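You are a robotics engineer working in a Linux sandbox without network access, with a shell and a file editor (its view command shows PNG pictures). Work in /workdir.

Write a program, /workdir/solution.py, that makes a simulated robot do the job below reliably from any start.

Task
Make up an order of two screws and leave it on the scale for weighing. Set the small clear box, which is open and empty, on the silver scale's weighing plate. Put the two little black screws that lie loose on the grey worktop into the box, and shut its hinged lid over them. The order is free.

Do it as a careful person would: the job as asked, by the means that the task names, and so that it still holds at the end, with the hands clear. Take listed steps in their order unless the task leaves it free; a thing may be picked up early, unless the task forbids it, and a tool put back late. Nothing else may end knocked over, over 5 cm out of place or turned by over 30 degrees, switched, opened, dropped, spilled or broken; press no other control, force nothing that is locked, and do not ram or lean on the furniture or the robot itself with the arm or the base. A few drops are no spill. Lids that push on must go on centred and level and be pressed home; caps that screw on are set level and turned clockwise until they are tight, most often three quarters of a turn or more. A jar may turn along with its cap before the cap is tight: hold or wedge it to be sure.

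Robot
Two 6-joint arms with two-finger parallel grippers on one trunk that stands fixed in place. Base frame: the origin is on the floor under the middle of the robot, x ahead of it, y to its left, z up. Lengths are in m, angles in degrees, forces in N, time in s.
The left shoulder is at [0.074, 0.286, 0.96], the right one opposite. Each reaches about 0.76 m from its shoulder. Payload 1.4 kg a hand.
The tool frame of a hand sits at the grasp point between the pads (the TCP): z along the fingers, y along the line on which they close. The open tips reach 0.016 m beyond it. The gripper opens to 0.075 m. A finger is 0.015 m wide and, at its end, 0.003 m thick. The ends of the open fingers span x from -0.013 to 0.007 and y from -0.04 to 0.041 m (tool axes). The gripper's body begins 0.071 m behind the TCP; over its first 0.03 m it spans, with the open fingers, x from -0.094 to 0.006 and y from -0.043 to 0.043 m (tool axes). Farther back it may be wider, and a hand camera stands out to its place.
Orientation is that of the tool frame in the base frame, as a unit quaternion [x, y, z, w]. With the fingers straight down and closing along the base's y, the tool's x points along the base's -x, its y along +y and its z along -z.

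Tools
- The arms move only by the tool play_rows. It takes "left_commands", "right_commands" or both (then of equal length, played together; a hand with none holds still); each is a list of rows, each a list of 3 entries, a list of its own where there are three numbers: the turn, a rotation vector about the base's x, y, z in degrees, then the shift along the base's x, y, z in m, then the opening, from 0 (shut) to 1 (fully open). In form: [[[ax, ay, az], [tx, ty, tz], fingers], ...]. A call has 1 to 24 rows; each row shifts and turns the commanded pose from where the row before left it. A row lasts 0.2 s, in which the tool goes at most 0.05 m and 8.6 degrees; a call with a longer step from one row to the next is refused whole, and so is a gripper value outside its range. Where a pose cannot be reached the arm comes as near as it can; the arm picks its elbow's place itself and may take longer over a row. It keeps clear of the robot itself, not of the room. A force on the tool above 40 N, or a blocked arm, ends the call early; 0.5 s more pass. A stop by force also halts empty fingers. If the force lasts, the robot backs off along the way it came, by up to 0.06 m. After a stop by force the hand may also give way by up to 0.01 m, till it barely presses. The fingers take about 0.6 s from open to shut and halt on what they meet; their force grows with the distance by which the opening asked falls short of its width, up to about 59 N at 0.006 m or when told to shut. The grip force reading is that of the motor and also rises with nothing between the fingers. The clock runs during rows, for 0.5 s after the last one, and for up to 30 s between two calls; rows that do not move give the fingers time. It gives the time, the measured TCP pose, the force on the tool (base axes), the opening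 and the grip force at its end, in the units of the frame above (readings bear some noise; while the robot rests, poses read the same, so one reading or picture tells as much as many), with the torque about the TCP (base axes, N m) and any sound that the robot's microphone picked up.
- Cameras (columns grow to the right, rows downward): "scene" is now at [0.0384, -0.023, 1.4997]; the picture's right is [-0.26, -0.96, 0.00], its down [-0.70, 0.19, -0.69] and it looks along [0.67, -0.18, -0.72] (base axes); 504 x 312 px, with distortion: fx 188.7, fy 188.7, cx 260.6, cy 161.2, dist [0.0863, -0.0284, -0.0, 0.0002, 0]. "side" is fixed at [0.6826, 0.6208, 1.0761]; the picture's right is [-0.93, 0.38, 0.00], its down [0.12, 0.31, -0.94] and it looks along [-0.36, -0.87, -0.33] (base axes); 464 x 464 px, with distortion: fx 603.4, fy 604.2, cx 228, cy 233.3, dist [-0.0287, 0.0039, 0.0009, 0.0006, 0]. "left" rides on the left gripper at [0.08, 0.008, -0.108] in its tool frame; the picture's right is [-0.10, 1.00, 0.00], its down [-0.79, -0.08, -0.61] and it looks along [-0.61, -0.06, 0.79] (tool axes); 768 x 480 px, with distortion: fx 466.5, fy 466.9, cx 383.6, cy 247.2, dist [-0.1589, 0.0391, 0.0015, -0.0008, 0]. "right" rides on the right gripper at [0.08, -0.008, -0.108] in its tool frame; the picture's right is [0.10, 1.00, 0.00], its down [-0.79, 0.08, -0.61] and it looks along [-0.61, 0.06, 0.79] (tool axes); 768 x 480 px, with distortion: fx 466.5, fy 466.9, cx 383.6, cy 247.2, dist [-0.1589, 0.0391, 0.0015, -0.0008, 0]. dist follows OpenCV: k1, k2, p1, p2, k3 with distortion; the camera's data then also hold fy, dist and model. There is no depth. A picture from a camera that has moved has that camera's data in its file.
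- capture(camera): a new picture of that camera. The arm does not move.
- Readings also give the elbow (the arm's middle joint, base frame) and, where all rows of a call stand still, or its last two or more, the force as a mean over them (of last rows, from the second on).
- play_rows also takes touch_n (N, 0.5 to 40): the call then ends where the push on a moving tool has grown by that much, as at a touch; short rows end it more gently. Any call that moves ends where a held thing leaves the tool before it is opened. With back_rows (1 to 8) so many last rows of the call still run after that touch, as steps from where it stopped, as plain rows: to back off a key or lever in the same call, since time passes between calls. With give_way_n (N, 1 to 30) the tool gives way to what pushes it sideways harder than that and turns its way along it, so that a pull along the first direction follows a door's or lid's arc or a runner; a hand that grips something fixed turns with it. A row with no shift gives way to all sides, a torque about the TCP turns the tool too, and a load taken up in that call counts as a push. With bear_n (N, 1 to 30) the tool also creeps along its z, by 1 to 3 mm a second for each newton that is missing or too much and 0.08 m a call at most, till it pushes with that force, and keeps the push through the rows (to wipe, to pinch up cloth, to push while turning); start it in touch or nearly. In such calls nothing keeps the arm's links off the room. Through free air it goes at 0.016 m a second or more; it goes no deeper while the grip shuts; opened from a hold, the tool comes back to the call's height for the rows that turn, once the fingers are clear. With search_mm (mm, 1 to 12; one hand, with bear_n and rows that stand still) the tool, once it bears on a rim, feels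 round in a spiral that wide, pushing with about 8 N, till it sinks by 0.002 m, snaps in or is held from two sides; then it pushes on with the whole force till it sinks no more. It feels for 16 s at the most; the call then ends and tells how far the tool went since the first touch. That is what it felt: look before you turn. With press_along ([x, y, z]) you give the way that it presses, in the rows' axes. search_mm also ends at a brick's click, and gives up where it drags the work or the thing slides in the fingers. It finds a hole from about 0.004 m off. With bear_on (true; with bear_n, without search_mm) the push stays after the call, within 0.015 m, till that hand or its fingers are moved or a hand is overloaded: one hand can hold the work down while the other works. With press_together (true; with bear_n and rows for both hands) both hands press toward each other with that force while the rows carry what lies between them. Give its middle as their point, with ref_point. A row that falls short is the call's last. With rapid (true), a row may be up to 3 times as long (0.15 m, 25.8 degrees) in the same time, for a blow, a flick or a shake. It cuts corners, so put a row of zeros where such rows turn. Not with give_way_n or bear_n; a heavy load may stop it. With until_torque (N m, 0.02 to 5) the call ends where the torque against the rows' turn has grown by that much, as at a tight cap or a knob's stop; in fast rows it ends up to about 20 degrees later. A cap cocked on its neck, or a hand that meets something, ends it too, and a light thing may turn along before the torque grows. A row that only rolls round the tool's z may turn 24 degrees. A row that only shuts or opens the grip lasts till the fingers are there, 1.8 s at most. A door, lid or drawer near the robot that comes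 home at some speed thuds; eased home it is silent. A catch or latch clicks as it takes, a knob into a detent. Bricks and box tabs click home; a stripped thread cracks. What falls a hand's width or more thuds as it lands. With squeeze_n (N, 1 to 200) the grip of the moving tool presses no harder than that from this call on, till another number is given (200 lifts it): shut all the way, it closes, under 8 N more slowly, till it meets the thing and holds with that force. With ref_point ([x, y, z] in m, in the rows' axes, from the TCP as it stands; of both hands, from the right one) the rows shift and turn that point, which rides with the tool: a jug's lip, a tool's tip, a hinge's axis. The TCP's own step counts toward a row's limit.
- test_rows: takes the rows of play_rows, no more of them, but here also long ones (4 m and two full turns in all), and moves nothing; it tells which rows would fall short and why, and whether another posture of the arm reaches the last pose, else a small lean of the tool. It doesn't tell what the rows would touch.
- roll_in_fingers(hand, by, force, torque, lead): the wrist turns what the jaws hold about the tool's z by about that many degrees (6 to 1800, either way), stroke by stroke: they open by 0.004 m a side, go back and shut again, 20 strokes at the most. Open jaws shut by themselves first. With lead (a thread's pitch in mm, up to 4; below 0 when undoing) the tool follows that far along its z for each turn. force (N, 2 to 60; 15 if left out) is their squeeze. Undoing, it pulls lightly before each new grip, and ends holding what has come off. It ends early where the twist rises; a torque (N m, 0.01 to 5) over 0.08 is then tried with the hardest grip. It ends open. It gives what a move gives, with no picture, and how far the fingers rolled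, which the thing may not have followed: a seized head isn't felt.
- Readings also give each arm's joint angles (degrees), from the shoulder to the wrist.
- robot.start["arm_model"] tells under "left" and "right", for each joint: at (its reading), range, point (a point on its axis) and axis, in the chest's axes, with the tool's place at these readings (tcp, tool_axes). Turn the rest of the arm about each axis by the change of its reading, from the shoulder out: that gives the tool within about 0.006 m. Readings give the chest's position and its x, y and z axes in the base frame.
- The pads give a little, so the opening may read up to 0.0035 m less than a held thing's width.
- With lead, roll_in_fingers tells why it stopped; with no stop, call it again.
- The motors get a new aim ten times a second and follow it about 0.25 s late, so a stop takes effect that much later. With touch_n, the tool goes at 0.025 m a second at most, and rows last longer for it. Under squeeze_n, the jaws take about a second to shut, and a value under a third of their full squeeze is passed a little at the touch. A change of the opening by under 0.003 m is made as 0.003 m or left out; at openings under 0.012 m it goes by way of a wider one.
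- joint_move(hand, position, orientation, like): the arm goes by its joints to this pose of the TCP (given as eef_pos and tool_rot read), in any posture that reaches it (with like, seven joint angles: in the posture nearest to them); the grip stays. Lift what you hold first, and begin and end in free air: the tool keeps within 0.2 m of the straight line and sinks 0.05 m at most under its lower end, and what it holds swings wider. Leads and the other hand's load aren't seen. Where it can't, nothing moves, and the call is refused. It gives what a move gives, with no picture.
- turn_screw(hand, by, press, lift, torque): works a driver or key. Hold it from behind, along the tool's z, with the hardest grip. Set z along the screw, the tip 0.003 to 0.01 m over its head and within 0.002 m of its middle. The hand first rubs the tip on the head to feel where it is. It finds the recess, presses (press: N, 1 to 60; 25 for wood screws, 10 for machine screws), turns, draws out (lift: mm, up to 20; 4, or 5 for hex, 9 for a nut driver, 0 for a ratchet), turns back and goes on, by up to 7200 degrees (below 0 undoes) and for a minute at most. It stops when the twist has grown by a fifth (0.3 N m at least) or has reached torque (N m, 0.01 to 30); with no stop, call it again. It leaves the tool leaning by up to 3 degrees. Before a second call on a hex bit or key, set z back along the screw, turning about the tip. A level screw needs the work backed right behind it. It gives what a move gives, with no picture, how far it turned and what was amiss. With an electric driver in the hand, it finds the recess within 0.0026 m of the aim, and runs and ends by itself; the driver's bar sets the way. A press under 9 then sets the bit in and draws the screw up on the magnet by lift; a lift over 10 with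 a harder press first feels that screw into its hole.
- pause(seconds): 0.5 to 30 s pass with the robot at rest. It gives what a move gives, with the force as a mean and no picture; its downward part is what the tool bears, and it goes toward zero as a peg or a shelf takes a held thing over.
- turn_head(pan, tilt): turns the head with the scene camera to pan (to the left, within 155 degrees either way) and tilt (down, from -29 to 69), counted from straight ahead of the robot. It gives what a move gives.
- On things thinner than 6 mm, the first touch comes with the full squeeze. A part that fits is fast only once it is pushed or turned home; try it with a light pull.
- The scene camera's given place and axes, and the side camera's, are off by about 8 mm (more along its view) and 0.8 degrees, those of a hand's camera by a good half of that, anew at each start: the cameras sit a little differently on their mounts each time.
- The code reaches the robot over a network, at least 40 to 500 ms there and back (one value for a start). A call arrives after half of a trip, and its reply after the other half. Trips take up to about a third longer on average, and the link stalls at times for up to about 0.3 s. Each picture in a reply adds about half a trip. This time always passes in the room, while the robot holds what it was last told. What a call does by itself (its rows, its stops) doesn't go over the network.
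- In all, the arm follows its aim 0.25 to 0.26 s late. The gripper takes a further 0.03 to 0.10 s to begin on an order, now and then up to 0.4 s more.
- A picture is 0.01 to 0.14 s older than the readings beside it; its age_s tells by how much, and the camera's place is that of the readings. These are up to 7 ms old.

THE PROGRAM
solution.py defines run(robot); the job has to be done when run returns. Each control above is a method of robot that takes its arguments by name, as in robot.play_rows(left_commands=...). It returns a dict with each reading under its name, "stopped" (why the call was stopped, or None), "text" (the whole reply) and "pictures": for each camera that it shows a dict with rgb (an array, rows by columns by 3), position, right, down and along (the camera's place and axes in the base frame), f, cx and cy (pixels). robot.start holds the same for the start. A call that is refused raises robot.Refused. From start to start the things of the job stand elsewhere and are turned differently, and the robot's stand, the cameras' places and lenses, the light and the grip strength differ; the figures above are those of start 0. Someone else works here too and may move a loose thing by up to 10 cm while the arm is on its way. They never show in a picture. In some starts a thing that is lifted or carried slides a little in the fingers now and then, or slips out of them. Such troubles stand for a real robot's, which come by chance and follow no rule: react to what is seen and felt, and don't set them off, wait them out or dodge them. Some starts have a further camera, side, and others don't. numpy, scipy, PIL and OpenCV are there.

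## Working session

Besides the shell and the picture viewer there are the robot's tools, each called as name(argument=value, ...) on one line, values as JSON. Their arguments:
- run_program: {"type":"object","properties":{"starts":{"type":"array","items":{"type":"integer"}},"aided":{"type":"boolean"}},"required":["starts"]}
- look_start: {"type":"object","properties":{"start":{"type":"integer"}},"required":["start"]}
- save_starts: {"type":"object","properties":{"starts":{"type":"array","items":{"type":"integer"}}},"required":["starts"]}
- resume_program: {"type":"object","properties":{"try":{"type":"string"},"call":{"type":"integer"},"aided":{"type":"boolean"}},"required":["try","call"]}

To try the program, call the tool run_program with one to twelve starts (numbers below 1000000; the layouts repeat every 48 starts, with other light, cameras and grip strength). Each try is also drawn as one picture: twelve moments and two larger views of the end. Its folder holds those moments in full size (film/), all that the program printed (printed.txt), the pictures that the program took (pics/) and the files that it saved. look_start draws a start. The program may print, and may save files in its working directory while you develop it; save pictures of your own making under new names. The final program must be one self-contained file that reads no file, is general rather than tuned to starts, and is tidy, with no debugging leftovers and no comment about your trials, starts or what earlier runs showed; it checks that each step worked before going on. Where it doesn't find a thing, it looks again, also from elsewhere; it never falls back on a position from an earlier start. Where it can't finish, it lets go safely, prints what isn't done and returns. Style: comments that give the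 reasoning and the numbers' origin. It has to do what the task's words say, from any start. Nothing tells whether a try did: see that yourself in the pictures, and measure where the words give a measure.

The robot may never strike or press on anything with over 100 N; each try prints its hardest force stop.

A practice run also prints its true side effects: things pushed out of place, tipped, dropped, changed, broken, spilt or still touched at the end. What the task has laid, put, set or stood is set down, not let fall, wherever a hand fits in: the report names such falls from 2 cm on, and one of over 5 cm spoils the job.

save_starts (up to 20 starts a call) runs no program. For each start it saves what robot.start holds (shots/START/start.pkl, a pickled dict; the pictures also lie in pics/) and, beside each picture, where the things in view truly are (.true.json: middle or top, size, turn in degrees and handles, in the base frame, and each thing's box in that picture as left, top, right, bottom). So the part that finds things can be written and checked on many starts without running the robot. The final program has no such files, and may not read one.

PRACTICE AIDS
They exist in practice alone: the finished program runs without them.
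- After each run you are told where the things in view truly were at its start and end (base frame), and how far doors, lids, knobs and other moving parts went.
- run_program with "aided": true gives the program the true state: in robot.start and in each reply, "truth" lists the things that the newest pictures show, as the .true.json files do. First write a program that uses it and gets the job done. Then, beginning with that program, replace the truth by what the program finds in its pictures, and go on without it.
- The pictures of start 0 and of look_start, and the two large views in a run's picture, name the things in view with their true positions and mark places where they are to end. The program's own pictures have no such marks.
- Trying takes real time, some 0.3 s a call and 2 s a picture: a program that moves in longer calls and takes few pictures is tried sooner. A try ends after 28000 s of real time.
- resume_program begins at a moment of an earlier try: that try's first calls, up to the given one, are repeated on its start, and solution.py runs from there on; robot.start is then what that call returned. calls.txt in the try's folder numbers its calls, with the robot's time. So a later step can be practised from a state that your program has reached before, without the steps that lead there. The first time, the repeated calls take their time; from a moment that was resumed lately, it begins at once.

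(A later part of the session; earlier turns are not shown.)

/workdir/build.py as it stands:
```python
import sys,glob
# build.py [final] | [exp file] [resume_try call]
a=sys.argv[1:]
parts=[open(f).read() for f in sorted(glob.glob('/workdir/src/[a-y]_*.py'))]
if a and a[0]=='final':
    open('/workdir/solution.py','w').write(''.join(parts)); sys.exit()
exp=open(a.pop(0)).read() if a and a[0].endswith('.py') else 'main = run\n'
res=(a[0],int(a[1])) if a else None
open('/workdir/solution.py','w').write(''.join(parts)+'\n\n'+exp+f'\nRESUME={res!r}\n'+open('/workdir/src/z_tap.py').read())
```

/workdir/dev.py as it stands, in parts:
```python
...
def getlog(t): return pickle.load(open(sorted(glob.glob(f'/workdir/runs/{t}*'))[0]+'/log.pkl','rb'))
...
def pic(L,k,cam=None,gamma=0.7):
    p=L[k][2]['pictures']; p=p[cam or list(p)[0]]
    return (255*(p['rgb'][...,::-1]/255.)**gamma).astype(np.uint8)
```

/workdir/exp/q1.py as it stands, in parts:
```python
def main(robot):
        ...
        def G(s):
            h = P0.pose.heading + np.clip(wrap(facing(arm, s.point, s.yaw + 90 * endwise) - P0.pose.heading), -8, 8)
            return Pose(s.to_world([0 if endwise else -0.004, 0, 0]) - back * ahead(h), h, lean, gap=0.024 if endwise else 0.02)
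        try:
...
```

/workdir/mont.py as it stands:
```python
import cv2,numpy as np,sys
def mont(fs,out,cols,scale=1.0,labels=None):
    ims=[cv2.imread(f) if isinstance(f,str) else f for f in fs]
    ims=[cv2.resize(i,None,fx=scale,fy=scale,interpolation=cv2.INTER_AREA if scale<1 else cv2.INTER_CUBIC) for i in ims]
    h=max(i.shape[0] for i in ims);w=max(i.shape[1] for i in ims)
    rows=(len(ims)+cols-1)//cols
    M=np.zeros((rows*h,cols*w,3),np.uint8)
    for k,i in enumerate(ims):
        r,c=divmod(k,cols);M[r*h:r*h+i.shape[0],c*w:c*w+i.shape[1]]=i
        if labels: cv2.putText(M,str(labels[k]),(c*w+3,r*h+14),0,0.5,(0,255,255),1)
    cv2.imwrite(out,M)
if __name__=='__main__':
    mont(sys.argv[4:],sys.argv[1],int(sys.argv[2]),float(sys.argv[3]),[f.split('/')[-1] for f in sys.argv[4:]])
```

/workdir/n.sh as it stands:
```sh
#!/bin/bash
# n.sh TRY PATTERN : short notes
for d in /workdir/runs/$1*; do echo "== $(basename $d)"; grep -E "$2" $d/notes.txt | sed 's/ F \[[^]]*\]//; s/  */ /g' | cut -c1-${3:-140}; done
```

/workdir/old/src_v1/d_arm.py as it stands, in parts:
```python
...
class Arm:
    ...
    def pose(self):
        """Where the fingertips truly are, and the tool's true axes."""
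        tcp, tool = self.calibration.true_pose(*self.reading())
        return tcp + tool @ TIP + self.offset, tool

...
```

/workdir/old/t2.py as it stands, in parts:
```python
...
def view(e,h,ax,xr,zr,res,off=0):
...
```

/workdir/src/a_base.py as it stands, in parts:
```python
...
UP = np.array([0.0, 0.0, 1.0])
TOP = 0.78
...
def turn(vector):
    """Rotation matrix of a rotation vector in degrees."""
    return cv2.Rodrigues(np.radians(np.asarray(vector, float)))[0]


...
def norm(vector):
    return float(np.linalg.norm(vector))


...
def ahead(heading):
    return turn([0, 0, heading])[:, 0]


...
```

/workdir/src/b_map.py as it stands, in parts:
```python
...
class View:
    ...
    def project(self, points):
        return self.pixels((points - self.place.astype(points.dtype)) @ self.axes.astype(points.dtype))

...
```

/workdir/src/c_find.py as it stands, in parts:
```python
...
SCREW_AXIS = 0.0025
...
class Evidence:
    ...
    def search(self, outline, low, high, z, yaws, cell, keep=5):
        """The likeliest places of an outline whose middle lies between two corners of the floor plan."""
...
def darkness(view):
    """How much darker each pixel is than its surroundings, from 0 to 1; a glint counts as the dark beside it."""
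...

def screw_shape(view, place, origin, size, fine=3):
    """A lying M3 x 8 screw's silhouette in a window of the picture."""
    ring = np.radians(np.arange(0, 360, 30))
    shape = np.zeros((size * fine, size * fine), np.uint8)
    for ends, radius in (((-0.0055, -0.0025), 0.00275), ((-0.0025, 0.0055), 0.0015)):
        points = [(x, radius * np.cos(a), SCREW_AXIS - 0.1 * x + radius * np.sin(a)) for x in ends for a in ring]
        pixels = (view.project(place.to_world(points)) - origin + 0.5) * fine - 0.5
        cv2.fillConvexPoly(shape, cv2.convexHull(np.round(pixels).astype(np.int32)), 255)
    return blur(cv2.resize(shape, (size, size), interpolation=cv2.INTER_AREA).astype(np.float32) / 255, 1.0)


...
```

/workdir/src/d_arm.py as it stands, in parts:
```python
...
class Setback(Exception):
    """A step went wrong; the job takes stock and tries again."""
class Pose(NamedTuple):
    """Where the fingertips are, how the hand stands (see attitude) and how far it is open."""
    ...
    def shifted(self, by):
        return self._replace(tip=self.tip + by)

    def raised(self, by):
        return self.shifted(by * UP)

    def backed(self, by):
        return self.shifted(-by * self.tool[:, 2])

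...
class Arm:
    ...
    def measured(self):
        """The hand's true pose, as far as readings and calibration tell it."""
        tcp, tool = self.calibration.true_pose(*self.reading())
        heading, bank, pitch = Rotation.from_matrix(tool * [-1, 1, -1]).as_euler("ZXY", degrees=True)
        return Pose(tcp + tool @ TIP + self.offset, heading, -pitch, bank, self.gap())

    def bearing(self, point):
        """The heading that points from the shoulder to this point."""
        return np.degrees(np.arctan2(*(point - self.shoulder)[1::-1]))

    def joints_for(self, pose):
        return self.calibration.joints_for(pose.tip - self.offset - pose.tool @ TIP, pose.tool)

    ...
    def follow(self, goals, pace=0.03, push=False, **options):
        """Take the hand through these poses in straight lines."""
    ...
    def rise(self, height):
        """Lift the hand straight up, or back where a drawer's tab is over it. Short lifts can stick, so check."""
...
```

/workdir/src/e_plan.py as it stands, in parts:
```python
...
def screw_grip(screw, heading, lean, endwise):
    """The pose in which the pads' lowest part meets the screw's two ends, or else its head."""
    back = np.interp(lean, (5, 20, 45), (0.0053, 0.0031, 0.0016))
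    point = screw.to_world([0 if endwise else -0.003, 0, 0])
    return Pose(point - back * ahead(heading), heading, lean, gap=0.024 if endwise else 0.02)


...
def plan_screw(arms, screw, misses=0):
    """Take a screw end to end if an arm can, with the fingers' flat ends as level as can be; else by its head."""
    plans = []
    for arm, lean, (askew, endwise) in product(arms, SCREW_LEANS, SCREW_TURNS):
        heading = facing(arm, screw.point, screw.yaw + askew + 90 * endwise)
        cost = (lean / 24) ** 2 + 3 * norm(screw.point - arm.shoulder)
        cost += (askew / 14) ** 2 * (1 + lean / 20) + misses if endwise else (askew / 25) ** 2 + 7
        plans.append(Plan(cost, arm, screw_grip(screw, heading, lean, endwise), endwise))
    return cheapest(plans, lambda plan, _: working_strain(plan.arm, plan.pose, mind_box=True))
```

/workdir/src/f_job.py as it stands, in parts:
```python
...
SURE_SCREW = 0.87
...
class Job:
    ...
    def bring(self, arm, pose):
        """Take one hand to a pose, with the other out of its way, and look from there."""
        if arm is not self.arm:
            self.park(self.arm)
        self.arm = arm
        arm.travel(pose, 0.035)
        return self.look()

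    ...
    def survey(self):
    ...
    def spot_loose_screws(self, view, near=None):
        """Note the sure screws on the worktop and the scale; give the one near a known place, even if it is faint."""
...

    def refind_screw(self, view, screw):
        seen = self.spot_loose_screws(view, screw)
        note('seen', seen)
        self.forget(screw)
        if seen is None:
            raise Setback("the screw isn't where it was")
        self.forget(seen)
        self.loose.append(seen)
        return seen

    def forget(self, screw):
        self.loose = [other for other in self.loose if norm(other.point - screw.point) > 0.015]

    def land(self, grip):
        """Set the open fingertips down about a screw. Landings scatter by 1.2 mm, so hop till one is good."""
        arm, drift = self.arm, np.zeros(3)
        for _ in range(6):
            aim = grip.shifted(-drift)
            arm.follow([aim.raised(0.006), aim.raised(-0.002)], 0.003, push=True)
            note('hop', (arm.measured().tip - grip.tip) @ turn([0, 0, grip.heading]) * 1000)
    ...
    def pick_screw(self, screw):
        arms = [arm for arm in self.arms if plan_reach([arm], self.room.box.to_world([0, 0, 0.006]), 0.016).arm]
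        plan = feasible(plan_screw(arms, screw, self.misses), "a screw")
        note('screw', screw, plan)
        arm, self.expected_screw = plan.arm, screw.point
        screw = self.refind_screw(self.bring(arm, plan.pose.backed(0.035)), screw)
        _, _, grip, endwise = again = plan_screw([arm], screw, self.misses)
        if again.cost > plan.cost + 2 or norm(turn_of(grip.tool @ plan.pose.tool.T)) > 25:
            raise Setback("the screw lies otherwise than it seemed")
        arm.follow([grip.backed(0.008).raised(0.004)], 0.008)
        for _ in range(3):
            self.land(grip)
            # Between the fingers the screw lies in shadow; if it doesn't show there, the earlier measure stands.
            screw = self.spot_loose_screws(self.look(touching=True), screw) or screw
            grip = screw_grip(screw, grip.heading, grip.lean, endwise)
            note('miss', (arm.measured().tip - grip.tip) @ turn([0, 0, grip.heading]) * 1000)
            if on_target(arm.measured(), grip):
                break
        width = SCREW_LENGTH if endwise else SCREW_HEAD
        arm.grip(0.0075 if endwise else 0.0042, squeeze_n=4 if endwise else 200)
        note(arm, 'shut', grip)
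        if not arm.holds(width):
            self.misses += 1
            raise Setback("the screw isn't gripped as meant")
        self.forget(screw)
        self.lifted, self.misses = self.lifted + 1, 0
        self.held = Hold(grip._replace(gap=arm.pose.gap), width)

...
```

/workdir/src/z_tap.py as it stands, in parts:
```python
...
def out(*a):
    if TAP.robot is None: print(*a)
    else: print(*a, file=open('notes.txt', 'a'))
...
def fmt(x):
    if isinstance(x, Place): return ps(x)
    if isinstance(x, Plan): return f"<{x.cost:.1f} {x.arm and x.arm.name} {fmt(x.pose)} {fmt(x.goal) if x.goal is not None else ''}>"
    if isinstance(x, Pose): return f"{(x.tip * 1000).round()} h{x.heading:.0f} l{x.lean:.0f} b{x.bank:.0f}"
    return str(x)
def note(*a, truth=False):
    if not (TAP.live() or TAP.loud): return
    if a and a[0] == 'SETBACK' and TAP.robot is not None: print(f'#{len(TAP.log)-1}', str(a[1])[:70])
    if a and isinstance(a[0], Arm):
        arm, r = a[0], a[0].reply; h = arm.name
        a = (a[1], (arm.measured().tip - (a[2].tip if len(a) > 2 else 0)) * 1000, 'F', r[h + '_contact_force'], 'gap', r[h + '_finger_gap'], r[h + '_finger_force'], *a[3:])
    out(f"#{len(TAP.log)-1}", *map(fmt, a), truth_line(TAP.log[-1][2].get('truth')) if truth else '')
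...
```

View /workdir/v/a.png

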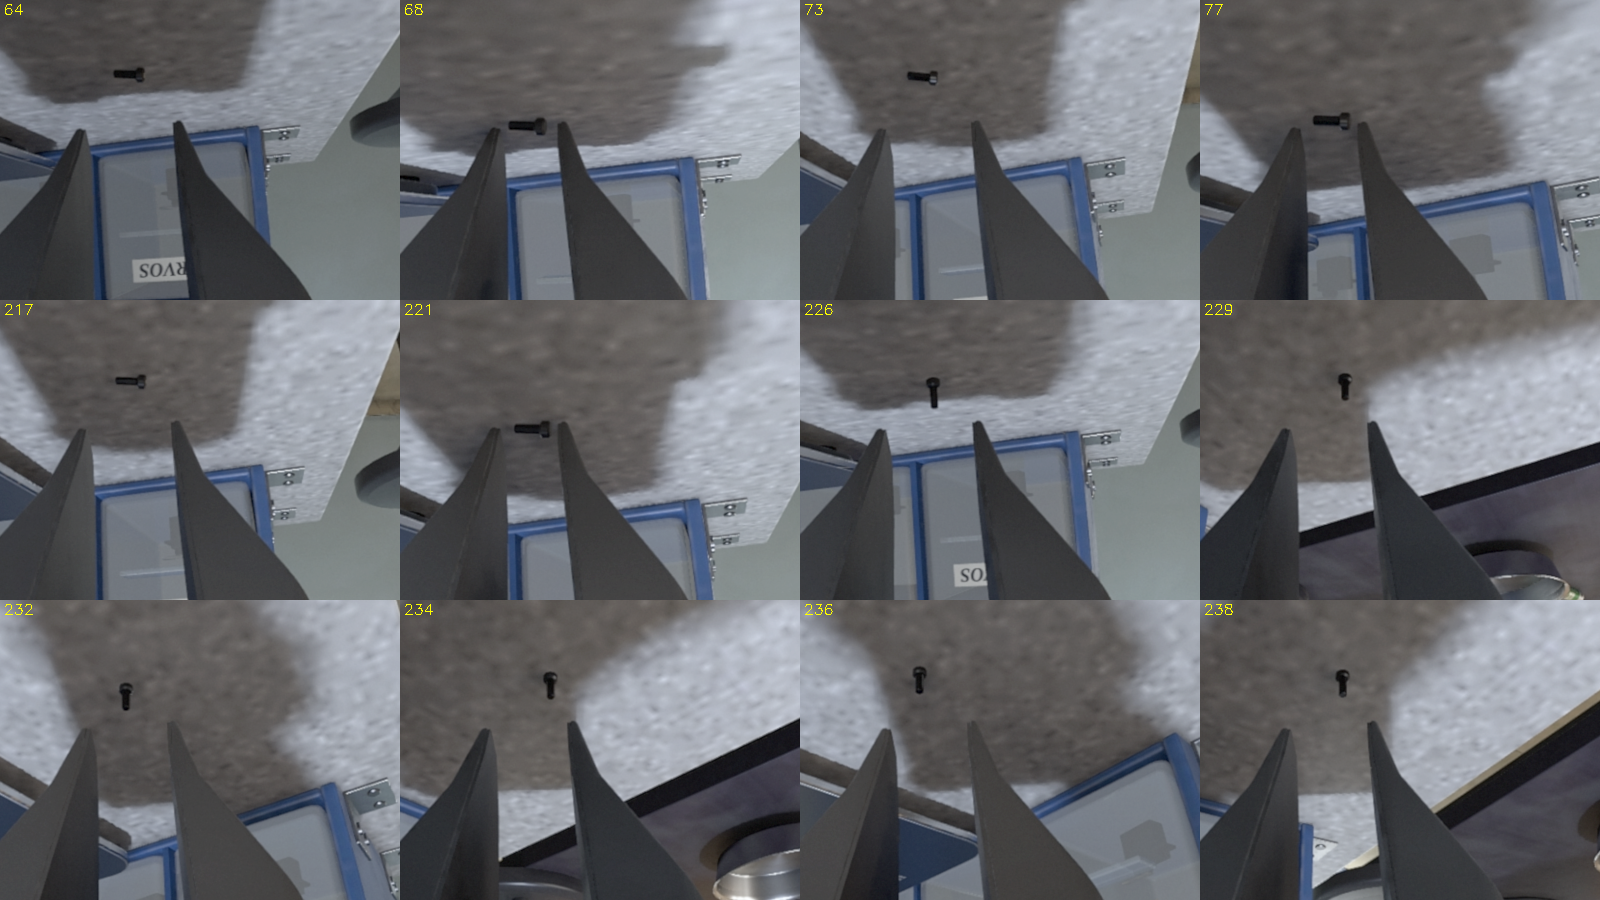

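```bash
cd /workdir && python3 - <<'E'
import glob,re,os
for d in sorted(glob.glob('runs/02[3-8]*')+glob.glob('runs/037*')):
    try: T=open(d+'/notes.txt').read().split('\n')
    except: continue
    R={};cur=None
    for l in T:
        m=re.search(r'screw .*<[\d.]+ (\w)\w+ .* l(\d+) ',l)
        if m: cur=m.group(1)+m.group(2)
        m=re.search(r'miss \[\s*(\S+)\s+(\S+)\s+(\S+)\s*\]',l)
        if m and cur: R.setdefault(cur,[]).append(float(m.group(3)))
    if R: print(d[5:],{k:v[:6] for k,v in R.items()}, [l.split()[2] for l in T if ' tips ' in l])
E
```

```text
027_start50 {'r5': [2.2], 'l5': [2.3]} ['0.89', '0.75']
027_start55 {'r5': [1.6], 'l34': [1.7, 1.8]} ['0.91', '0.87']
027_start66 {'l28': [1.5, 1.4, 4.7, 1.5, 0.9, 0.9], 'l5': [1.5]} ['0.94', '0.98', '0.91', '0.99', '0.96', '0.99', '0.93', '0.96']
027_start93 {'r5': [2.2], 'l45': [1.3]} ['0.96', '0.97']
037_start66 {'l5': [1.6], 'l28': [1.6]} ['0.94', '0.98']
037_start79 {'r34': [1.3], 'l20': [1.9]} ['0.9', '0.87']
037_start89 {'l40': [1.4, 1.3]} ['0.88', '0.84']
037_start93 {'r5': [2.0], 'l45': [2.1, 1.8, 1.8, 1.9, 1.9, 1.8]} ['0.97', '0.97']
```

```bash
cd /workdir && python3 - <<'E'
p='src/f_job.py'; s=open(p).read()
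a=s.index('    def refind_screw('); b=s.index('    def forget(')
s=s[:a]+'''    def refind_screw(self, view, screw):
        """Measure a screw anew. A glint can spoil its shape; if its place is still dark, the old measure stands."""
        seen = self.spot_loose_screws(view, screw)
        note('seen', seen)
        self.forget(screw)
        if seen:
            self.forget(seen)
            self.loose.append(seen)
        elif not dark_at(view, screw.point + SCREW_AXIS * UP):
            raise Setback("the screw isn't where it was")
        return seen or screw

    def missed(self, why):
        """Count a miss. After two, a faint find may be no screw at all, and has to show anew."""
        self.misses += 1
        self.loose = [screw for screw in self.loose if screw.score >= SURE_SCREW or self.misses < 2]
        return Setback(why)

'''+s[b:]
s=s.replace('''            raise Setback("the screw lies otherwise than it seemed")''','''            raise self.missed("the screw lies otherwise than it seemed")''')
s=s.replace('''            self.misses += 1
            raise Setback("the screw isn't gripped as meant")''','''            raise self.missed("the screw isn't gripped as meant")''')
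open(p,'w').write(s)
p='src/c_find.py'; s=open(p).read()
s=s.replace('''def screw_shape(''','''def dark_at(view, point):
    """Whether something dark lies within 6 px (about 2 mm from close by) of this point."""
    return cv2.getRectSubPix(darkness(view) * view.free, (13, 13), tuple(view.project(point))).max() > 0.5


def screw_shape(''')
open(p,'w').write(s)
p='src/e_plan.py'; s=open(p).read()
s=s.replace("(0.0053, 0.0031, 0.0016))","(0.0053, 0.0027, -0.0004))").replace("else -0.003, 0, 0])","else -0.004, 0, 0])")
s=s.replace("(1 + lean / 20) + misses if","(1 + lean / 20) + 2.5 * misses if")
open(p,'w').write(s)
E
python3 build.py
```

```text
(no output)
```

run_program(starts=[141,137,103,127])

```text
start 141: the program ran to its end; ended at 155 s after 82 calls; force stops 0; side effects: none; picture: runs/040_start141/film.png
truly, at the start (base frame, m): clear screw box middle [0.534, -0.24, 0.785], turned 32.0 degrees; kitchen scale pan top [0.636, -0.057, 0.798], turned -135.0 degrees; motor screw middle [0.369, -0.122, 0.783], turned 6.0 degrees; screw box top [0.534, -0.24, 0.784], turned 32.0 degrees; motor screw middle [0.707, 0.19, 0.783], turned 55.0 degrees; screw box lid middle [0.517, -0.212, 0.8], turned to 150.0 degrees (shut 0.0, open 150.0); kitchen scale tare button middle [0.524, -0.022, 0.799], slid to -0.0 (shut 0.0, open 0.002); top right parts cabinet drawer middle [0.657, -0.283, 1.015], slid to 0.0 (shut 0.0, open 0.125); middle right parts cabinet drawer middle [0.657, -0.283, 0.917], slid to 0.0 (shut 0.0, open 0.125); bottom right parts cabinet drawer middle [0.657, -0.283, 0.82], slid to 0.0 (shut 0.0, open 0.125); kitchen scale middle [0.624, -0.044, 0.789], turned -135.0 degrees; top third parts cabinet drawer middle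 [0.726, -0.215, 1.015], slid to 0.0 (shut 0.0, open 0.125); middle third parts cabinet drawer middle [0.726, -0.215, 0.917], slid to 0.0 (shut 0.0, open 0.125)
truly, at the end (base frame, m): clear screw box middle [0.611, -0.048, 0.803], turned 151.0 degrees; kitchen scale pan top [0.636, -0.057, 0.798], turned -135.0 degrees; motor screw middle [0.602, -0.041, 0.805], turned -75.0 degrees; screw box top [0.611, -0.048, 0.802], turned 151.0 degrees; motor screw middle [0.712, 0.191, 0.783], turned 47.0 degrees; screw box lid middle [0.595, -0.076, 0.818], turned to 149.8 degrees (shut 0.0, open 150.0); top right parts cabinet drawer middle [0.657, -0.283, 1.015], slid to 0.0 (shut 0.0, open 0.125); middle right parts cabinet drawer middle [0.657, -0.283, 0.917], slid to -0.0 (shut 0.0, open 0.125); bottom right parts cabinet drawer middle [0.657, -0.283, 0.82], slid to 0.0 (shut 0.0, open 0.125); kitchen scale tare button middle [0.524, -0.022, 0.799], slid to -0.0 (shut 0.0, open 0.002); top third parts cabinet drawer middle [0.726, -0.215, 1.015], slid to 0.0 (shut 0.0, open 0.125); middle third parts cabinet drawer middle [0.726, -0.215, 0.917], slid to 0.0 (shut 0.0, open 0.125)
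truly, parts that move: screw box lid turns from 0 (shut) to 150 (open) degrees: 150 at the start, 149.8 to 150 on the way, 149.8 at the end; kitchen scale tare button slides from 0 (shut) to 2 (open) mm: -0 at the start, -0 to -0 on the way, -0 at the end; top right parts cabinet drawer slides from 0 (shut) to 125 (open) mm: 0 at the start, 0 to 0 on the way, 0 at the end; middle right parts cabinet drawer slides from 0 (shut) to 125 (open) mm: 0 at the start, 0 to 0 on the way, -0 at the end; bottom right parts cabinet drawer slides from 0 (shut) to 125 (open) mm: 0 at the start, 0 to 0 on the way, 0 at the end; top third parts cabinet drawer slides from 0 (shut) to 125 (open) mm: 0 at the start, 0 to 0 on the way, 0 at the end; middle third parts cabinet drawer slides from 0 (shut) to 125 (open) mm: 0 at the start, 0 to 0 on the way, 0 at the end; bottom third parts cabinet drawer slides from 0 (shut) to 125 (open) mm: 0 at the start, 0 to 0 on the way, 0 at the end
#73 the screw isn't gripped as meant
#79 the screw lies otherwise than it seemed
Stopped, as a screw is out of reach. Not done: put both screws in; shut the lid.

start 137: the program ran to its end; ended at 142 s after 87 calls; force stops 0; side effects: none; picture: runs/040_start137/film.png
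truly, at the start (base frame, m): clear screw box middle [0.584, -0.135, 0.785], turned -162.0 degrees; kitchen scale pan top [0.595, 0.06, 0.798], turned -90.0 degrees; motor screw middle [0.397, -0.161, 0.783], turned 75.0 degrees; screw box top [0.584, -0.135, 0.784], turned -162.0 degrees; motor screw middle [0.632, 0.248, 0.783], turned 170.0 degrees; screw box lid middle [0.594, -0.166, 0.8], turned to 150.0 degrees (shut 0.0, open 150.0); kitchen scale tare button middle [0.491, 0.005, 0.799], slid to -0.0 (shut 0.0, open 0.002); kitchen scale middle [0.577, 0.06, 0.789], turned -90.0 degrees; top right parts cabinet drawer middle [0.765, -0.086, 1.015], slid to 0.0 (shut 0.0, open 0.125); middle right parts cabinet drawer middle [0.765, -0.086, 0.917], slid to 0.0 (shut 0.0, open 0.125)
truly, at the end (base frame, m): clear screw box middle [0.585, 0.041, 0.803], turned -141.0 degrees; kitchen scale pan top [0.595, 0.06, 0.798], turned -90.0 degrees; motor screw middle [0.579, 0.039, 0.804], turned 134.0 degrees; screw box top [0.585, 0.041, 0.802], turned -141.0 degrees; motor screw middle [0.594, 0.049, 0.805], turned 76.0 degrees; screw box lid middle [0.585, 0.041, 0.81], turned to -0.0 degrees (shut 0.0, open 150.0); kitchen scale tare button middle [0.491, 0.005, 0.799], slid to -0.0 (shut 0.0, open 0.002); kitchen scale middle [0.577, 0.06, 0.789], turned -90.0 degrees; bench brush middle [0.3, 0.64, 0.764], turned -80.0 degrees; cell tester middle [0.45, 0.62, 0.765], turned -99.0 degrees; steel parts dish middle [0.595, 0.5, 0.767], turned -90.0 degrees
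truly, parts that move: screw box lid turns from 0 (shut) to 150 (open) degrees: 150 at the start, 0 to 150 on the way, -0 at the end; kitchen scale tare button slides from 0 (shut) to 2 (open) mm: -0 at the start, -0 to -0 on the way, -0 at the end; top right parts cabinet drawer slides from 0 (shut) to 125 (open) mm: 0 at the start, 0 to 0 on the way, 0 at the end; middle right parts cabinet drawer slides from 0 (shut) to 125 (open) mm: 0 at the start, 0 to 0 on the way, 0 at the end; bottom right parts cabinet drawer slides from 0 (shut) to 125 (open) mm: 0 at the start, 0 to 0 on the way, 0 at the end; middle third parts cabinet drawer slides from 0 (shut) to 125 (open) mm: 0 at the start, 0 to 0 on the way, 0 at the end; top drawer slides from 0 (shut) to 365 (open) mm: 0 at the start, 0 to 0 on the way, 0 at the end; top third parts cabinet drawer slides from 0 (shut) to 125 (open) mm: 0 at the start, 0 to 0 on the way, 0 at the end
#51 the screw isn't where it was

start 103: the program ran to its end; ended at 138 s after 87 calls; force stops 0; side effects: none; picture: runs/040_start103/film.png
truly, at the start (base frame, m): clear screw box middle [0.53, -0.173, 0.785], turned 89.0 degrees; kitchen scale pan top [0.578, 0.035, 0.798], turned -90.0 degrees; motor screw middle [0.449, -0.212, 0.783], turned 104.0 degrees; screw box top [0.53, -0.173, 0.784], turned 89.0 degrees; screw box lid middle [0.498, -0.172, 0.8], turned to 150.0 degrees (shut 0.0, open 150.0); kitchen scale tare button middle [0.474, -0.02, 0.799], slid to -0.0 (shut 0.0, open 0.002); kitchen scale middle [0.56, 0.035, 0.789], turned -90.0 degrees
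truly, at the end (base frame, m): clear screw box middle [0.558, 0.02, 0.803], turned 149.0 degrees; kitchen scale pan top [0.578, 0.035, 0.798], turned -90.0 degrees; motor screw middle [0.544, 0.03, 0.804], turned 121.0 degrees; screw box top [0.558, 0.02, 0.802], turned 149.0 degrees; motor screw middle [0.569, 0.021, 0.805], turned -113.0 degrees; screw box lid middle [0.558, 0.02, 0.81], turned to 0.0 degrees (shut 0.0, open 150.0); bench brush middle [0.35, 0.59, 0.764], turned -80.0 degrees; kitchen scale tare button middle [0.474, -0.02, 0.799], slid to -0.0 (shut 0.0, open 0.002); test button middle [0.513, 0.543, 0.771], slid to -0.0 (shut 0.0, open 0.003); cell tester middle [0.5, 0.57, 0.765], turned -99.0 degrees; kitchen scale middle [0.56, 0.035, 0.789], turned -90.0 degrees; battery tin middle [0.15, 0.67, 0.775], turned -90.0 degrees; steel parts dish middle [0.645, 0.45, 0.767], turned -90.0 degrees
truly, parts that move: screw box lid turns from 0 (shut) to 150 (open) degrees: 150 at the start, 0 to 150 on the way, 0 at the end; kitchen scale tare button slides from 0 (shut) to 2 (open) mm: -0 at the start, -0 to -0 on the way, -0 at the end; test button slides from 0 (shut) to 3 (open) mm: -0 at the start, -0 to -0 on the way, -0 at the end; top drawer slides from 0 (shut) to 365 (open) mm: 0 at the start, 0 to 0 on the way, 0 at the end; middle right parts cabinet drawer slides from 0 (shut) to 125 (open) mm: 0 at the start, 0 to 0 on the way, 0 at the end; top right parts cabinet drawer slides from 0 (shut) to 125 (open) mm: 0 at the start, 0 to 0 on the way, 0 at the end; bottom right parts cabinet drawer slides from 0 (shut) to 125 (open) mm: 0 at the start, 0 to 0 on the way, 0 at the end; middle third parts cabinet drawer slides from 0 (shut)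 to 125 (open) mm: 0 at the start, 0 to 0 on the way, 0 at the end

start 127: the program ran to its end; ended at 175 s after 91 calls; force stops 0; side effects: none; picture: runs/040_start127/film.png
truly, at the start (base frame, m): clear screw box middle [0.566, -0.096, 0.785], turned 178.0 degrees; kitchen scale pan top [0.594, 0.06, 0.798], turned -90.0 degrees; motor screw middle [0.619, -0.123, 0.783], turned -99.0 degrees; screw box top [0.566, -0.096, 0.784], turned 178.0 degrees; motor screw middle [0.587, 0.247, 0.783], turned -101.0 degrees; screw box lid middle [0.565, -0.128, 0.8], turned to 150.0 degrees (shut 0.0, open 150.0); kitchen scale tare button middle [0.49, 0.005, 0.799], slid to -0.0 (shut 0.0, open 0.002); kitchen scale middle [0.576, 0.06, 0.789], turned -90.0 degrees; top drawer middle [0.561, 0.06, 0.668], slid to 0.0 (shut 0.0, open 0.365)
truly, at the end (base frame, m): clear screw box middle [0.598, 0.053, 0.803], turned -146.0 degrees; kitchen scale pan top [0.594, 0.06, 0.798], turned -90.0 degrees; motor screw middle [0.581, 0.049, 0.805], turned -52.0 degrees; screw box top [0.598, 0.053, 0.802], turned -146.0 degrees; motor screw middle [0.598, 0.063, 0.804], turned -95.0 degrees; screw box lid middle [0.597, 0.053, 0.81], turned to -0.0 degrees (shut 0.0, open 150.0); kitchen scale tare button middle [0.49, 0.005, 0.799], slid to -0.0 (shut 0.0, open 0.002); bench brush middle [0.3, 0.64, 0.764], turned -80.0 degrees; cell tester middle [0.45, 0.62, 0.765], turned -99.0 degrees; kitchen scale middle [0.576, 0.06, 0.789], turned -90.0 degrees; steel parts dish middle [0.595, 0.5, 0.767], turned -90.0 degrees; aa battery middle [0.544, 0.6, 0.757], turned -70.0 degrees
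truly, parts that move: screw box lid turns from 0 (shut) to 150 (open) degrees: 150 at the start, 0 to 150 on the way, -0 at the end; kitchen scale tare button slides from 0 (shut) to 2 (open) mm: -0 at the start, -0 to -0 on the way, -0 at the end; top drawer slides from 0 (shut) to 365 (open) mm: 0 at the start, 0 to 0 on the way, 0 at the end; top right parts cabinet drawer slides from 0 (shut) to 125 (open) mm: 0 at the start, 0 to 0 on the way, 0 at the end; middle right parts cabinet drawer slides from 0 (shut) to 125 (open) mm: 0 at the start, 0 to 0 on the way, 0 at the end; bottom right parts cabinet drawer slides from 0 (shut) to 125 (open) mm: 0 at the start, 0 to 0 on the way, 0 at the end; middle third parts cabinet drawer slides from 0 (shut) to 125 (open) mm: 0 at the start, 0 to 0 on the way, 0 at the end; top third parts cabinet drawer slides from 0 (shut) to 125 (open) mm: 0 at the start, 0 to 0 on the way, 0 at the end
#21 the box isn't where it was
```

```bash
cd /workdir && sed 's/ F \[[^]]*\]//; s/  */ /g' runs/040_start141/notes.txt | cut -c1-150 | awk -F'[# ]' '$2>=50'; python3 - <<'E'
exec(open('/workdir/dev.py').read())
L=getlog('040_start141'); ks=[k for k,e in enumerate(L) if e[0]=='capture' and k>52]
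for k in range(55,75):
    if L[k][0]!='capture': r=L[k][2]; print(k,L[k][0][:4],r['left_eef_pos'],r['left_contact_force'],r['left_joint angles'][3])
mont([pic(L,k)[100:300,280:560] for k in ks],'/workdir/v/a.png',3,2,ks)
E
```

```text
#52 look l 156 [-0.8 0.1 1.3] 
#52 seen (0.7215,0.1729,60.0; 0.96) 
#55 hop [1.7 0.7 1.8] 
#56 hop [3.7 1. 1.6] 
#57 hop [-3. 0.4 1.5] 
#58 hop [ 0.1 -0. 1.9] 
#59 look l 76 [-4. 0.5 1.3] 
#59 miss [-1.6 -1.1 1.9] 
#60 hop [4.5 0.6 1.9] 
#61 hop [-2.9 -1.4 -3.6] 
#62 hop [3. 1.4 3.3] 
#63 hop [-2.7 -1.2 1.5] 
#64 hop [5.6 0.3 2.9] 
#65 hop [-2.9 1.2 2. ] 
#66 look l 74 [-3.4 -1.7 1.3] 
#66 miss [-1.9 -0.8 1.9] 
#67 hop [2.3 0.5 2. ] 
#68 hop [ 3. -0.3 2. ] 
#69 hop [ 1.1 -0.2 1.8] 
#70 hop [-1.2 0.4 2.2] 
#71 hop [-0.5 -0.7 1.6] 
#72 look l 76 [-4.2 -1.1 1.5] 
#72 miss [-1.5 -0.5 1.9] 
#73 shut [-0.9 -0.8 2. ] gap 0.0084 0.1 
#73 SETBACK the screw isn't gripped as meant 
#76 screw (0.7203,0.1738,70.0; 0.96) <12.7 left [721. 174. 780.] h-15 l45 b0 True> 
#79 look l 148 [-0.8 -0.4 1.2] 
#79 seen (0.7258,0.1743,60.0; 0.94) 
#79 SETBACK the screw lies otherwise than it seemed 
55 play [0.7088, 0.1892, 0.7857] [-11.1, 1.9, 3.3] 32.7
56 play [0.7108, 0.1888, 0.7855] [-9.8, 2.8, 3.6] 31.2
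57 play [0.7042, 0.1905, 0.7856] [-4.7, 1.5, 3.8] 35.9
58 play [0.7072, 0.189, 0.786] [0.2, 0.4, 3.6] 31.3
60 play [0.7137, 0.1887, 0.7858] [-5.1, 0.3, 3.3] 26.5
61 play [0.706, 0.1891, 0.7807] [-10.8, 2.7, 2.4] 30.3
62 play [0.7124, 0.1899, 0.7871] [-15.7, 2.1, 2.2] 30.5
63 play [0.7061, 0.1893, 0.7857] [-16.3, 3.3, 5.3] 32.7
64 play [0.7147, 0.1881, 0.7867] [9.3, -1.1, 1.9] 26.0
65 play [0.7065, 0.1916, 0.786] [-5.7, -0.1, 3.0] 34.3
67 play [0.7111, 0.1914, 0.786] [-5.7, 1.5, 2.7] 30.8
68 play [0.7117, 0.1904, 0.7861] [1.6, -0.7, 2.9] 27.6
69 play [0.7098, 0.1911, 0.7859] [-4.3, 0.9, 3.7] 29.9
70 play [0.7076, 0.1924, 0.7863] [6.0, 0.3, 1.1] 33.3
71 play [0.7081, 0.1912, 0.7858] [-5.0, 0.5, 3.3] 30.8
73 play [0.7088, 0.1905, 0.7859] [-2.2, -0.3, 3.8] 30.6
74 play [0.709, 0.1896, 0.7859] [-0.8, -0.8, 4.1] 30.0
```

View /workdir/v/a.png

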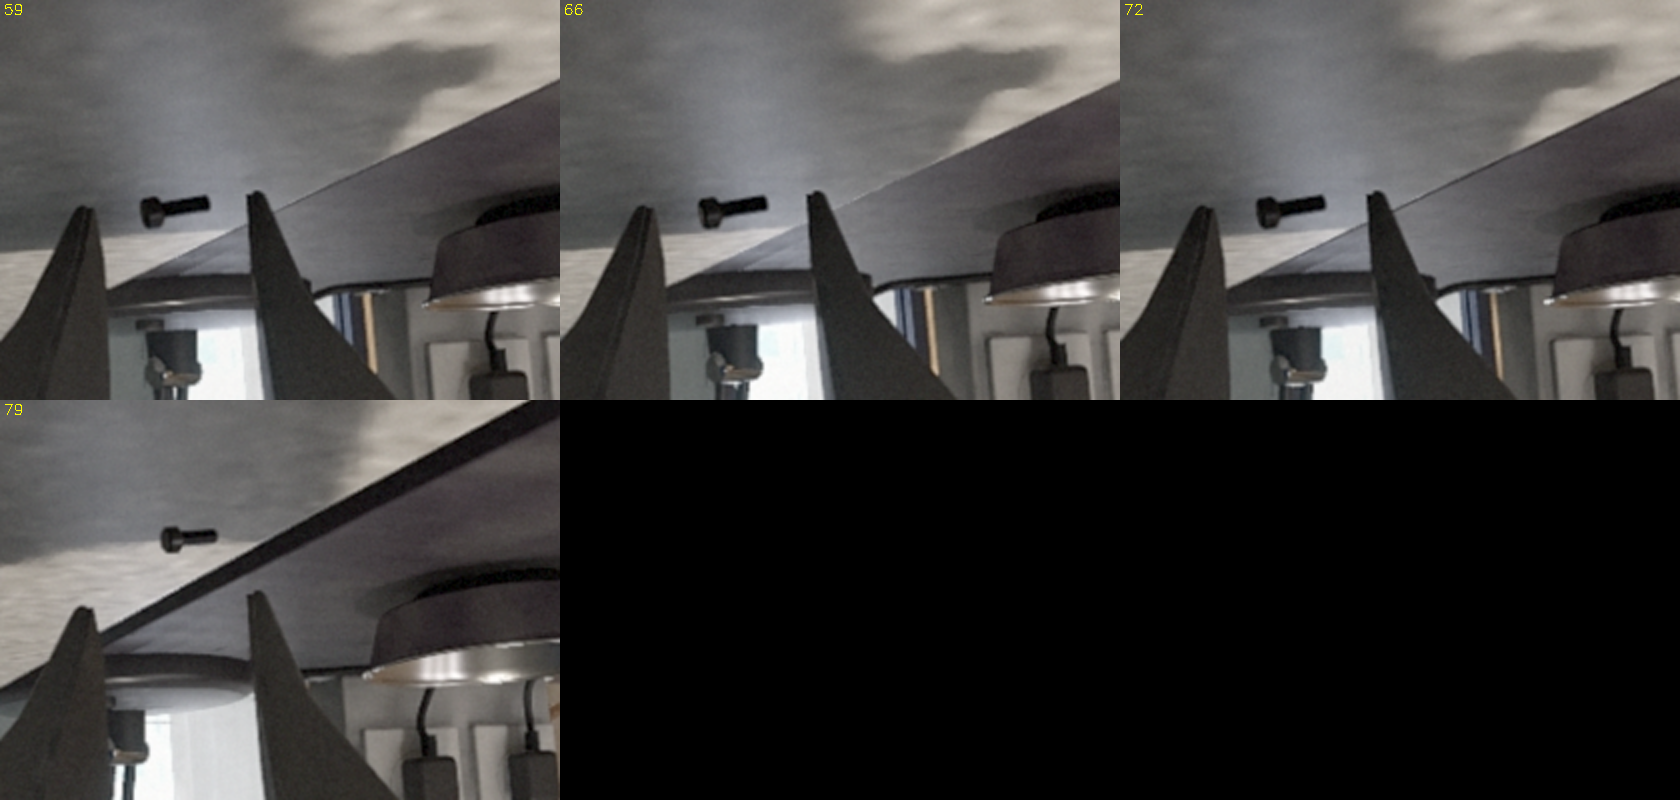

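```bash
cd /workdir && cat > exp/q3.py <<'E'
def main(robot):
    rng = np.random.default_rng(3)
    j = Job(robot); j.survey(); room = j.room; arm = j.arms[1]
    screw = max(j.loose, key=lambda s: min(norm(s.point - a.shoulder) for a in j.arms))
    b = arm.bearing(screw.point); d = norm((screw.point - arm.shoulder)[:2])
    base = Pose(np.r_[(arm.shoulder + d * ahead(b - 3))[:2], TOP], b - 16, 45, gap=0.024)
    out('T', fmt(base), arm.joints_for(base), arm.kinematics.range.T)
    j.bring(arm, base.backed(0.035)); arm.follow([base.backed(0.008).raised(0.004)], 0.008)
    R = turn([0, 0, base.heading]); res = {}
    M = lambda g: ((arm.measured().tip - g.tip) @ R * 1000)
    for trial in range(6):
        for kind in ('fast', 'slow', 'low', 'drag'):
            g = base.shifted(R @ [rng.uniform(-0.002, 0.002), rng.uniform(-0.002, 0.002), 0])
            if kind == 'fast': arm.follow([g.raised(0.006), g.raised(-0.002)], 0.003, push=True)
            if kind == 'slow': arm.follow([g.raised(0.006), g.raised(-0.002)], 0.001, push=True)
            if kind == 'low': arm.follow([g.raised(0.006).shifted(-0.003 * R[:, 0]), g.raised(-0.002)], 0.001, push=True)
            if kind == 'drag':
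                arm.follow([g.raised(0.006).shifted(0.003 * R[:, 0]), g.raised(-0.002).shifted(0.003 * R[:, 0])], 0.002, push=True)
                seq = [M(g)[0]]
                for _ in range(10):
                    if M(g)[0] < 0.5: break
                    arm.follow([arm.pose.shifted(-0.001 * R[:, 0])], 0.001, push=True); seq.append(M(g)[0])
                out('T drag', np.array(seq))
            m0 = M(g); arm.reply = robot.pause(seconds=1.5); m1 = M(g)
            res.setdefault(kind, []).append(np.r_[m0, m1])
    for k, r in res.items(): out('T', k, 'x', np.array(r)[:, 0], 'x after', np.array(r)[:, 3], 'z', np.array(r)[:, 2], 'y sd', np.std(r, 0)[1].round(1))
    arm.rise(TOP + 0.04)
E
python3 build.py exp/q3.py; python3 - <<'E'
exec(open('/workdir/dev.py').read())
L=getlog('038_start55'); ks=[k for k,e in enumerate(L) if e[0]=='capture' and k>15]
mont([pic(L,k)[100:300,280:560] for k in ks],'/workdir/v/a.png',5,1.2,ks)
E
```

```text
(no output)
```

run_program(starts=[141,93])

```text
start 141: the program crashed; ended at 96 s after 40 calls; force stops 1, the hardest at 40 N; side effects: none; picture: runs/041_start141/film.png
truly, at the start (base frame, m): clear screw box middle [0.534, -0.24, 0.785], turned 32.0 degrees; kitchen scale pan top [0.636, -0.057, 0.798], turned -135.0 degrees; motor screw middle [0.369, -0.122, 0.783], turned 6.0 degrees; screw box top [0.534, -0.24, 0.784], turned 32.0 degrees; motor screw middle [0.707, 0.19, 0.783], turned 55.0 degrees; screw box lid middle [0.517, -0.212, 0.8], turned to 150.0 degrees (shut 0.0, open 150.0); kitchen scale tare button middle [0.524, -0.022, 0.799], slid to -0.0 (shut 0.0, open 0.002); top right parts cabinet drawer middle [0.657, -0.283, 1.015], slid to 0.0 (shut 0.0, open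 0.125); middle right parts cabinet drawer middle [0.657, -0.283, 0.917], slid to 0.0 (shut 0.0, open 0.125); bottom right parts cabinet drawer middle [0.657, -0.283, 0.82], slid to 0.0 (shut 0.0, open 0.125); kitchen scale middle [0.624, -0.044, 0.789], turned -135.0 degrees; top third parts cabinet drawer middle [0.726, -0.215, 1.015], slid to 0.0 (shut 0.0, open 0.125); middle third parts cabinet drawer middle [0.726, -0.215, 0.917], slid to 0.0 (shut 0.0, open 0.125)
truly, at the end (base frame, m): clear screw box middle [0.534, -0.24, 0.785], turned 32.0 degrees; kitchen scale pan top [0.636, -0.057, 0.798], turned -135.0 degrees; motor screw middle [0.369, -0.122, 0.783], turned 6.0 degrees; screw box top [0.534, -0.24, 0.784], turned 32.0 degrees; motor screw middle [0.707, 0.19, 0.783], turned 55.0 degrees; screw box lid middle [0.517, -0.212, 0.8], turned to 150.0 degrees (shut 0.0, open 150.0); kitchen scale middle [0.624, -0.044, 0.789], turned -135.0 degrees; top drawer middle [0.616, -0.036, 0.668], slid to 0.0 (shut 0.0, open 0.365); kitchen scale tare button middle [0.524, -0.022, 0.799], slid to -0.0 (shut 0.0, open 0.002); small servo middle [0.849, -0.066, 0.806], turned -125.0 degrees; steel parts dish middle [0.951, 0.251, 0.767], turned -135.0 degrees; bottom left parts cabinet drawer middle [0.863, -0.078, 0.82], slid to 0.0 (shut 0.0, open 0.125); small servo middle [0.78, -0.135, 0.806], turned -125.0 degrees; middle left parts cabinet drawer middle [0.863, -0.078, 0.917], slid to 0.0 (shut 0.0, open 0.125); bottom second parts cabinet drawer middle [0.795, -0.146, 0.82], slid to 0.0 (shut 0.0, open 0.125); second drawer middle [0.616, -0.036, 0.55], slid to 0.0 (shut 0.0, open 0.365)
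truly, parts that move: screw box lid turns from 0 (shut) to 150 (open) degrees: 150 at the start, 150 to 150 on the way, 150 at the end; kitchen scale tare button slides from 0 (shut) to 2 (open) mm: -0 at the start, -0 to -0 on the way, -0 at the end; top right parts cabinet drawer slides from 0 (shut) to 125 (open) mm: 0 at the start, 0 to 0 on the way, 0 at the end; middle right parts cabinet drawer slides from 0 (shut) to 125 (open) mm: 0 at the start, 0 to 0 on the way, 0 at the end; bottom right parts cabinet drawer slides from 0 (shut) to 125 (open) mm: 0 at the start, 0 to 0 on the way, 0 at the end; top third parts cabinet drawer slides from 0 (shut) to 125 (open) mm: 0 at the start, 0 to 0 on the way, 0 at the end; middle third parts cabinet drawer slides from 0 (shut) to 125 (open) mm: 0 at the start, 0 to 0 on the way, 0 at the end; bottom third parts cabinet drawer slides from 0 (shut) to 125 (open) mm: 0 at the start, 0 to 0 on the way, 0 at the end
Traceback (most recent call last):
  File "solution.py", line 1623, in run
    try: main(tap)
         ~~~~^^^^^
  File "solution.py", line 1554, in main
    arm.follow([g.raised(0.006).shifted(0.003 * R[:, 0]), g.raised(-0.002).shifted(0.003 * R[:, 0])], 0.002, push=True)
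    ~~~~~~~~~~^^^^^^^^^^^^^^^^^^^^^^^^^^^^^^^^^^^^^^^^^^^^^^^^^^^^^^^^^^^^^^^^^^^^^^^^^^^^^^^^^^^^^^^^^^^^^^^^^^^^^^^^^
  File "solution.py", line 884, in follow
    self.play(rows, **options)
    ~~~~~~~~~^^^^^^^^^^^^^^^^^
  File "solution.py", line 903, in play
    raise Setback(self.reply["stopped"])
<run_path>.Setback: stopped in row 13 (left hand): the force on the tool passed its limit at 40 N (the readings are from after the stop); the commanded pose is now the measured one

start 93: the program crashed; ended at 60 s after 26 calls; force stops 1, the hardest at 40 N; side effects: none; picture: runs/041_start93/film.png
truly, at the start (base frame, m): clear screw box middle [0.534, -0.24, 0.785], turned 32.0 degrees; kitchen scale pan top [0.636, -0.057, 0.798], turned -135.0 degrees; motor screw middle [0.369, -0.122, 0.783], turned 6.0 degrees; screw box top [0.534, -0.24, 0.784], turned 32.0 degrees; motor screw middle [0.707, 0.19, 0.783], turned 55.0 degrees; screw box lid middle [0.517, -0.212, 0.8], turned to 150.0 degrees (shut 0.0, open 150.0); kitchen scale tare button middle [0.524, -0.022, 0.799], slid to -0.0 (shut 0.0, open 0.002); top right parts cabinet drawer middle [0.657, -0.283, 1.015], slid to 0.0 (shut 0.0, open 0.125); middle right parts cabinet drawer middle [0.657, -0.283, 0.917], slid to 0.0 (shut 0.0, open 0.125); bottom right parts cabinet drawer middle [0.657, -0.283, 0.82], slid to 0.0 (shut 0.0, open 0.125); kitchen scale middle [0.624, -0.044, 0.789], turned -135.0 degrees; top third parts cabinet drawer middle [0.726, -0.215, 1.015], slid to 0.0 (shut 0.0, open 0.125); middle third parts cabinet drawer middle [0.726, -0.215, 0.917], slid to 0.0 (shut 0.0, open 0.125); bottom third parts cabinet drawer middle [0.726, -0.215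, 0.82], slid to 0.0 (shut 0.0, open 0.125)
truly, at the end (base frame, m): clear screw box middle [0.534, -0.24, 0.785], turned 32.0 degrees; kitchen scale pan top [0.636, -0.057, 0.798], turned -135.0 degrees; motor screw middle [0.369, -0.122, 0.783], turned 6.0 degrees; screw box top [0.534, -0.24, 0.784], turned 32.0 degrees; motor screw middle [0.707, 0.19, 0.783], turned 55.0 degrees; screw box lid middle [0.517, -0.212, 0.8], turned to 150.0 degrees (shut 0.0, open 150.0); kitchen scale middle [0.624, -0.044, 0.789], turned -135.0 degrees; top drawer middle [0.616, -0.036, 0.668], slid to 0.0 (shut 0.0, open 0.365); kitchen scale tare button middle [0.524, -0.022, 0.799], slid to -0.0 (shut 0.0, open 0.002); small servo middle [0.849, -0.066, 0.806], turned -125.0 degrees; steel parts dish middle [0.951, 0.251, 0.767], turned -135.0 degrees; bottom left parts cabinet drawer middle [0.863, -0.078, 0.82], slid to 0.0 (shut 0.0, open 0.125); small servo middle [0.78, -0.135, 0.806], turned -125.0 degrees; middle left parts cabinet drawer middle [0.863, -0.078, 0.917], slid to 0.0 (shut 0.0, open 0.125); bottom second parts cabinet drawer middle [0.795, -0.146, 0.82], slid to 0.0 (shut 0.0, open 0.125); second drawer middle [0.616, -0.036, 0.55], slid to 0.0 (shut 0.0, open 0.365)
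truly, parts that move: screw box lid turns from 0 (shut) to 150 (open) degrees: 150 at the start, 150 to 150 on the way, 150 at the end; kitchen scale tare button slides from 0 (shut) to 2 (open) mm: -0 at the start, -0 to -0 on the way, -0 at the end; top right parts cabinet drawer slides from 0 (shut) to 125 (open) mm: 0 at the start, 0 to 0 on the way, 0 at the end; middle right parts cabinet drawer slides from 0 (shut) to 125 (open) mm: 0 at the start, 0 to 0 on the way, 0 at the end; bottom right parts cabinet drawer slides from 0 (shut) to 125 (open) mm: 0 at the start, 0 to 0 on the way, 0 at the end; top third parts cabinet drawer slides from 0 (shut) to 125 (open) mm: 0 at the start, 0 to 0 on the way, 0 at the end; middle third parts cabinet drawer slides from 0 (shut) to 125 (open) mm: 0 at the start, 0 to 0 on the way, 0 at the end; bottom third parts cabinet drawer slides from 0 (shut) to 125 (open) mm: 0 at the start, 0 to 0 on the way, 0 at the end
Traceback (most recent call last):
  File "solution.py", line 1623, in run
    try: main(tap)
         ~~~~^^^^^
  File "solution.py", line 1554, in main
    arm.follow([g.raised(0.006).shifted(0.003 * R[:, 0]), g.raised(-0.002).shifted(0.003 * R[:, 0])], 0.002, push=True)
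    ~~~~~~~~~~^^^^^^^^^^^^^^^^^^^^^^^^^^^^^^^^^^^^^^^^^^^^^^^^^^^^^^^^^^^^^^^^^^^^^^^^^^^^^^^^^^^^^^^^^^^^^^^^^^^^^^^^^
  File "solution.py", line 884, in follow
    self.play(rows, **options)
    ~~~~~~~~~^^^^^^^^^^^^^^^^^
  File "solution.py", line 903, in play
    raise Setback(self.reply["stopped"])
<run_path>.Setback: stopped in row 10 (left hand): the force on the tool passed its limit at 40 N (the readings are from after the stop); the commanded pose is now the measured one
```

```bash
cd /workdir && ./n.sh 041 "^T|^ \[" 200
```

```text
== 041_start141
T [713. 138. 780.] h-27 l45 b0 [ 10.3 78.5 29.2 31.5 78.8 -10.9] [[-148. -88. 2. -88. 2. -118.]
 [ 173. 118. 175. 88. 178. 118.]]
T drag [18.6 8. 2.7 2.4 0.9 -0.6]
== 041_start93
T [712. 138. 780.] h-27 l45 b0 [ 10.4 78. 30.2 30.4 78.9 -10.7] [[-148. -88. 2. -88. 2. -118.]
 [ 173. 118. 175. 88. 178. 118.]]
```

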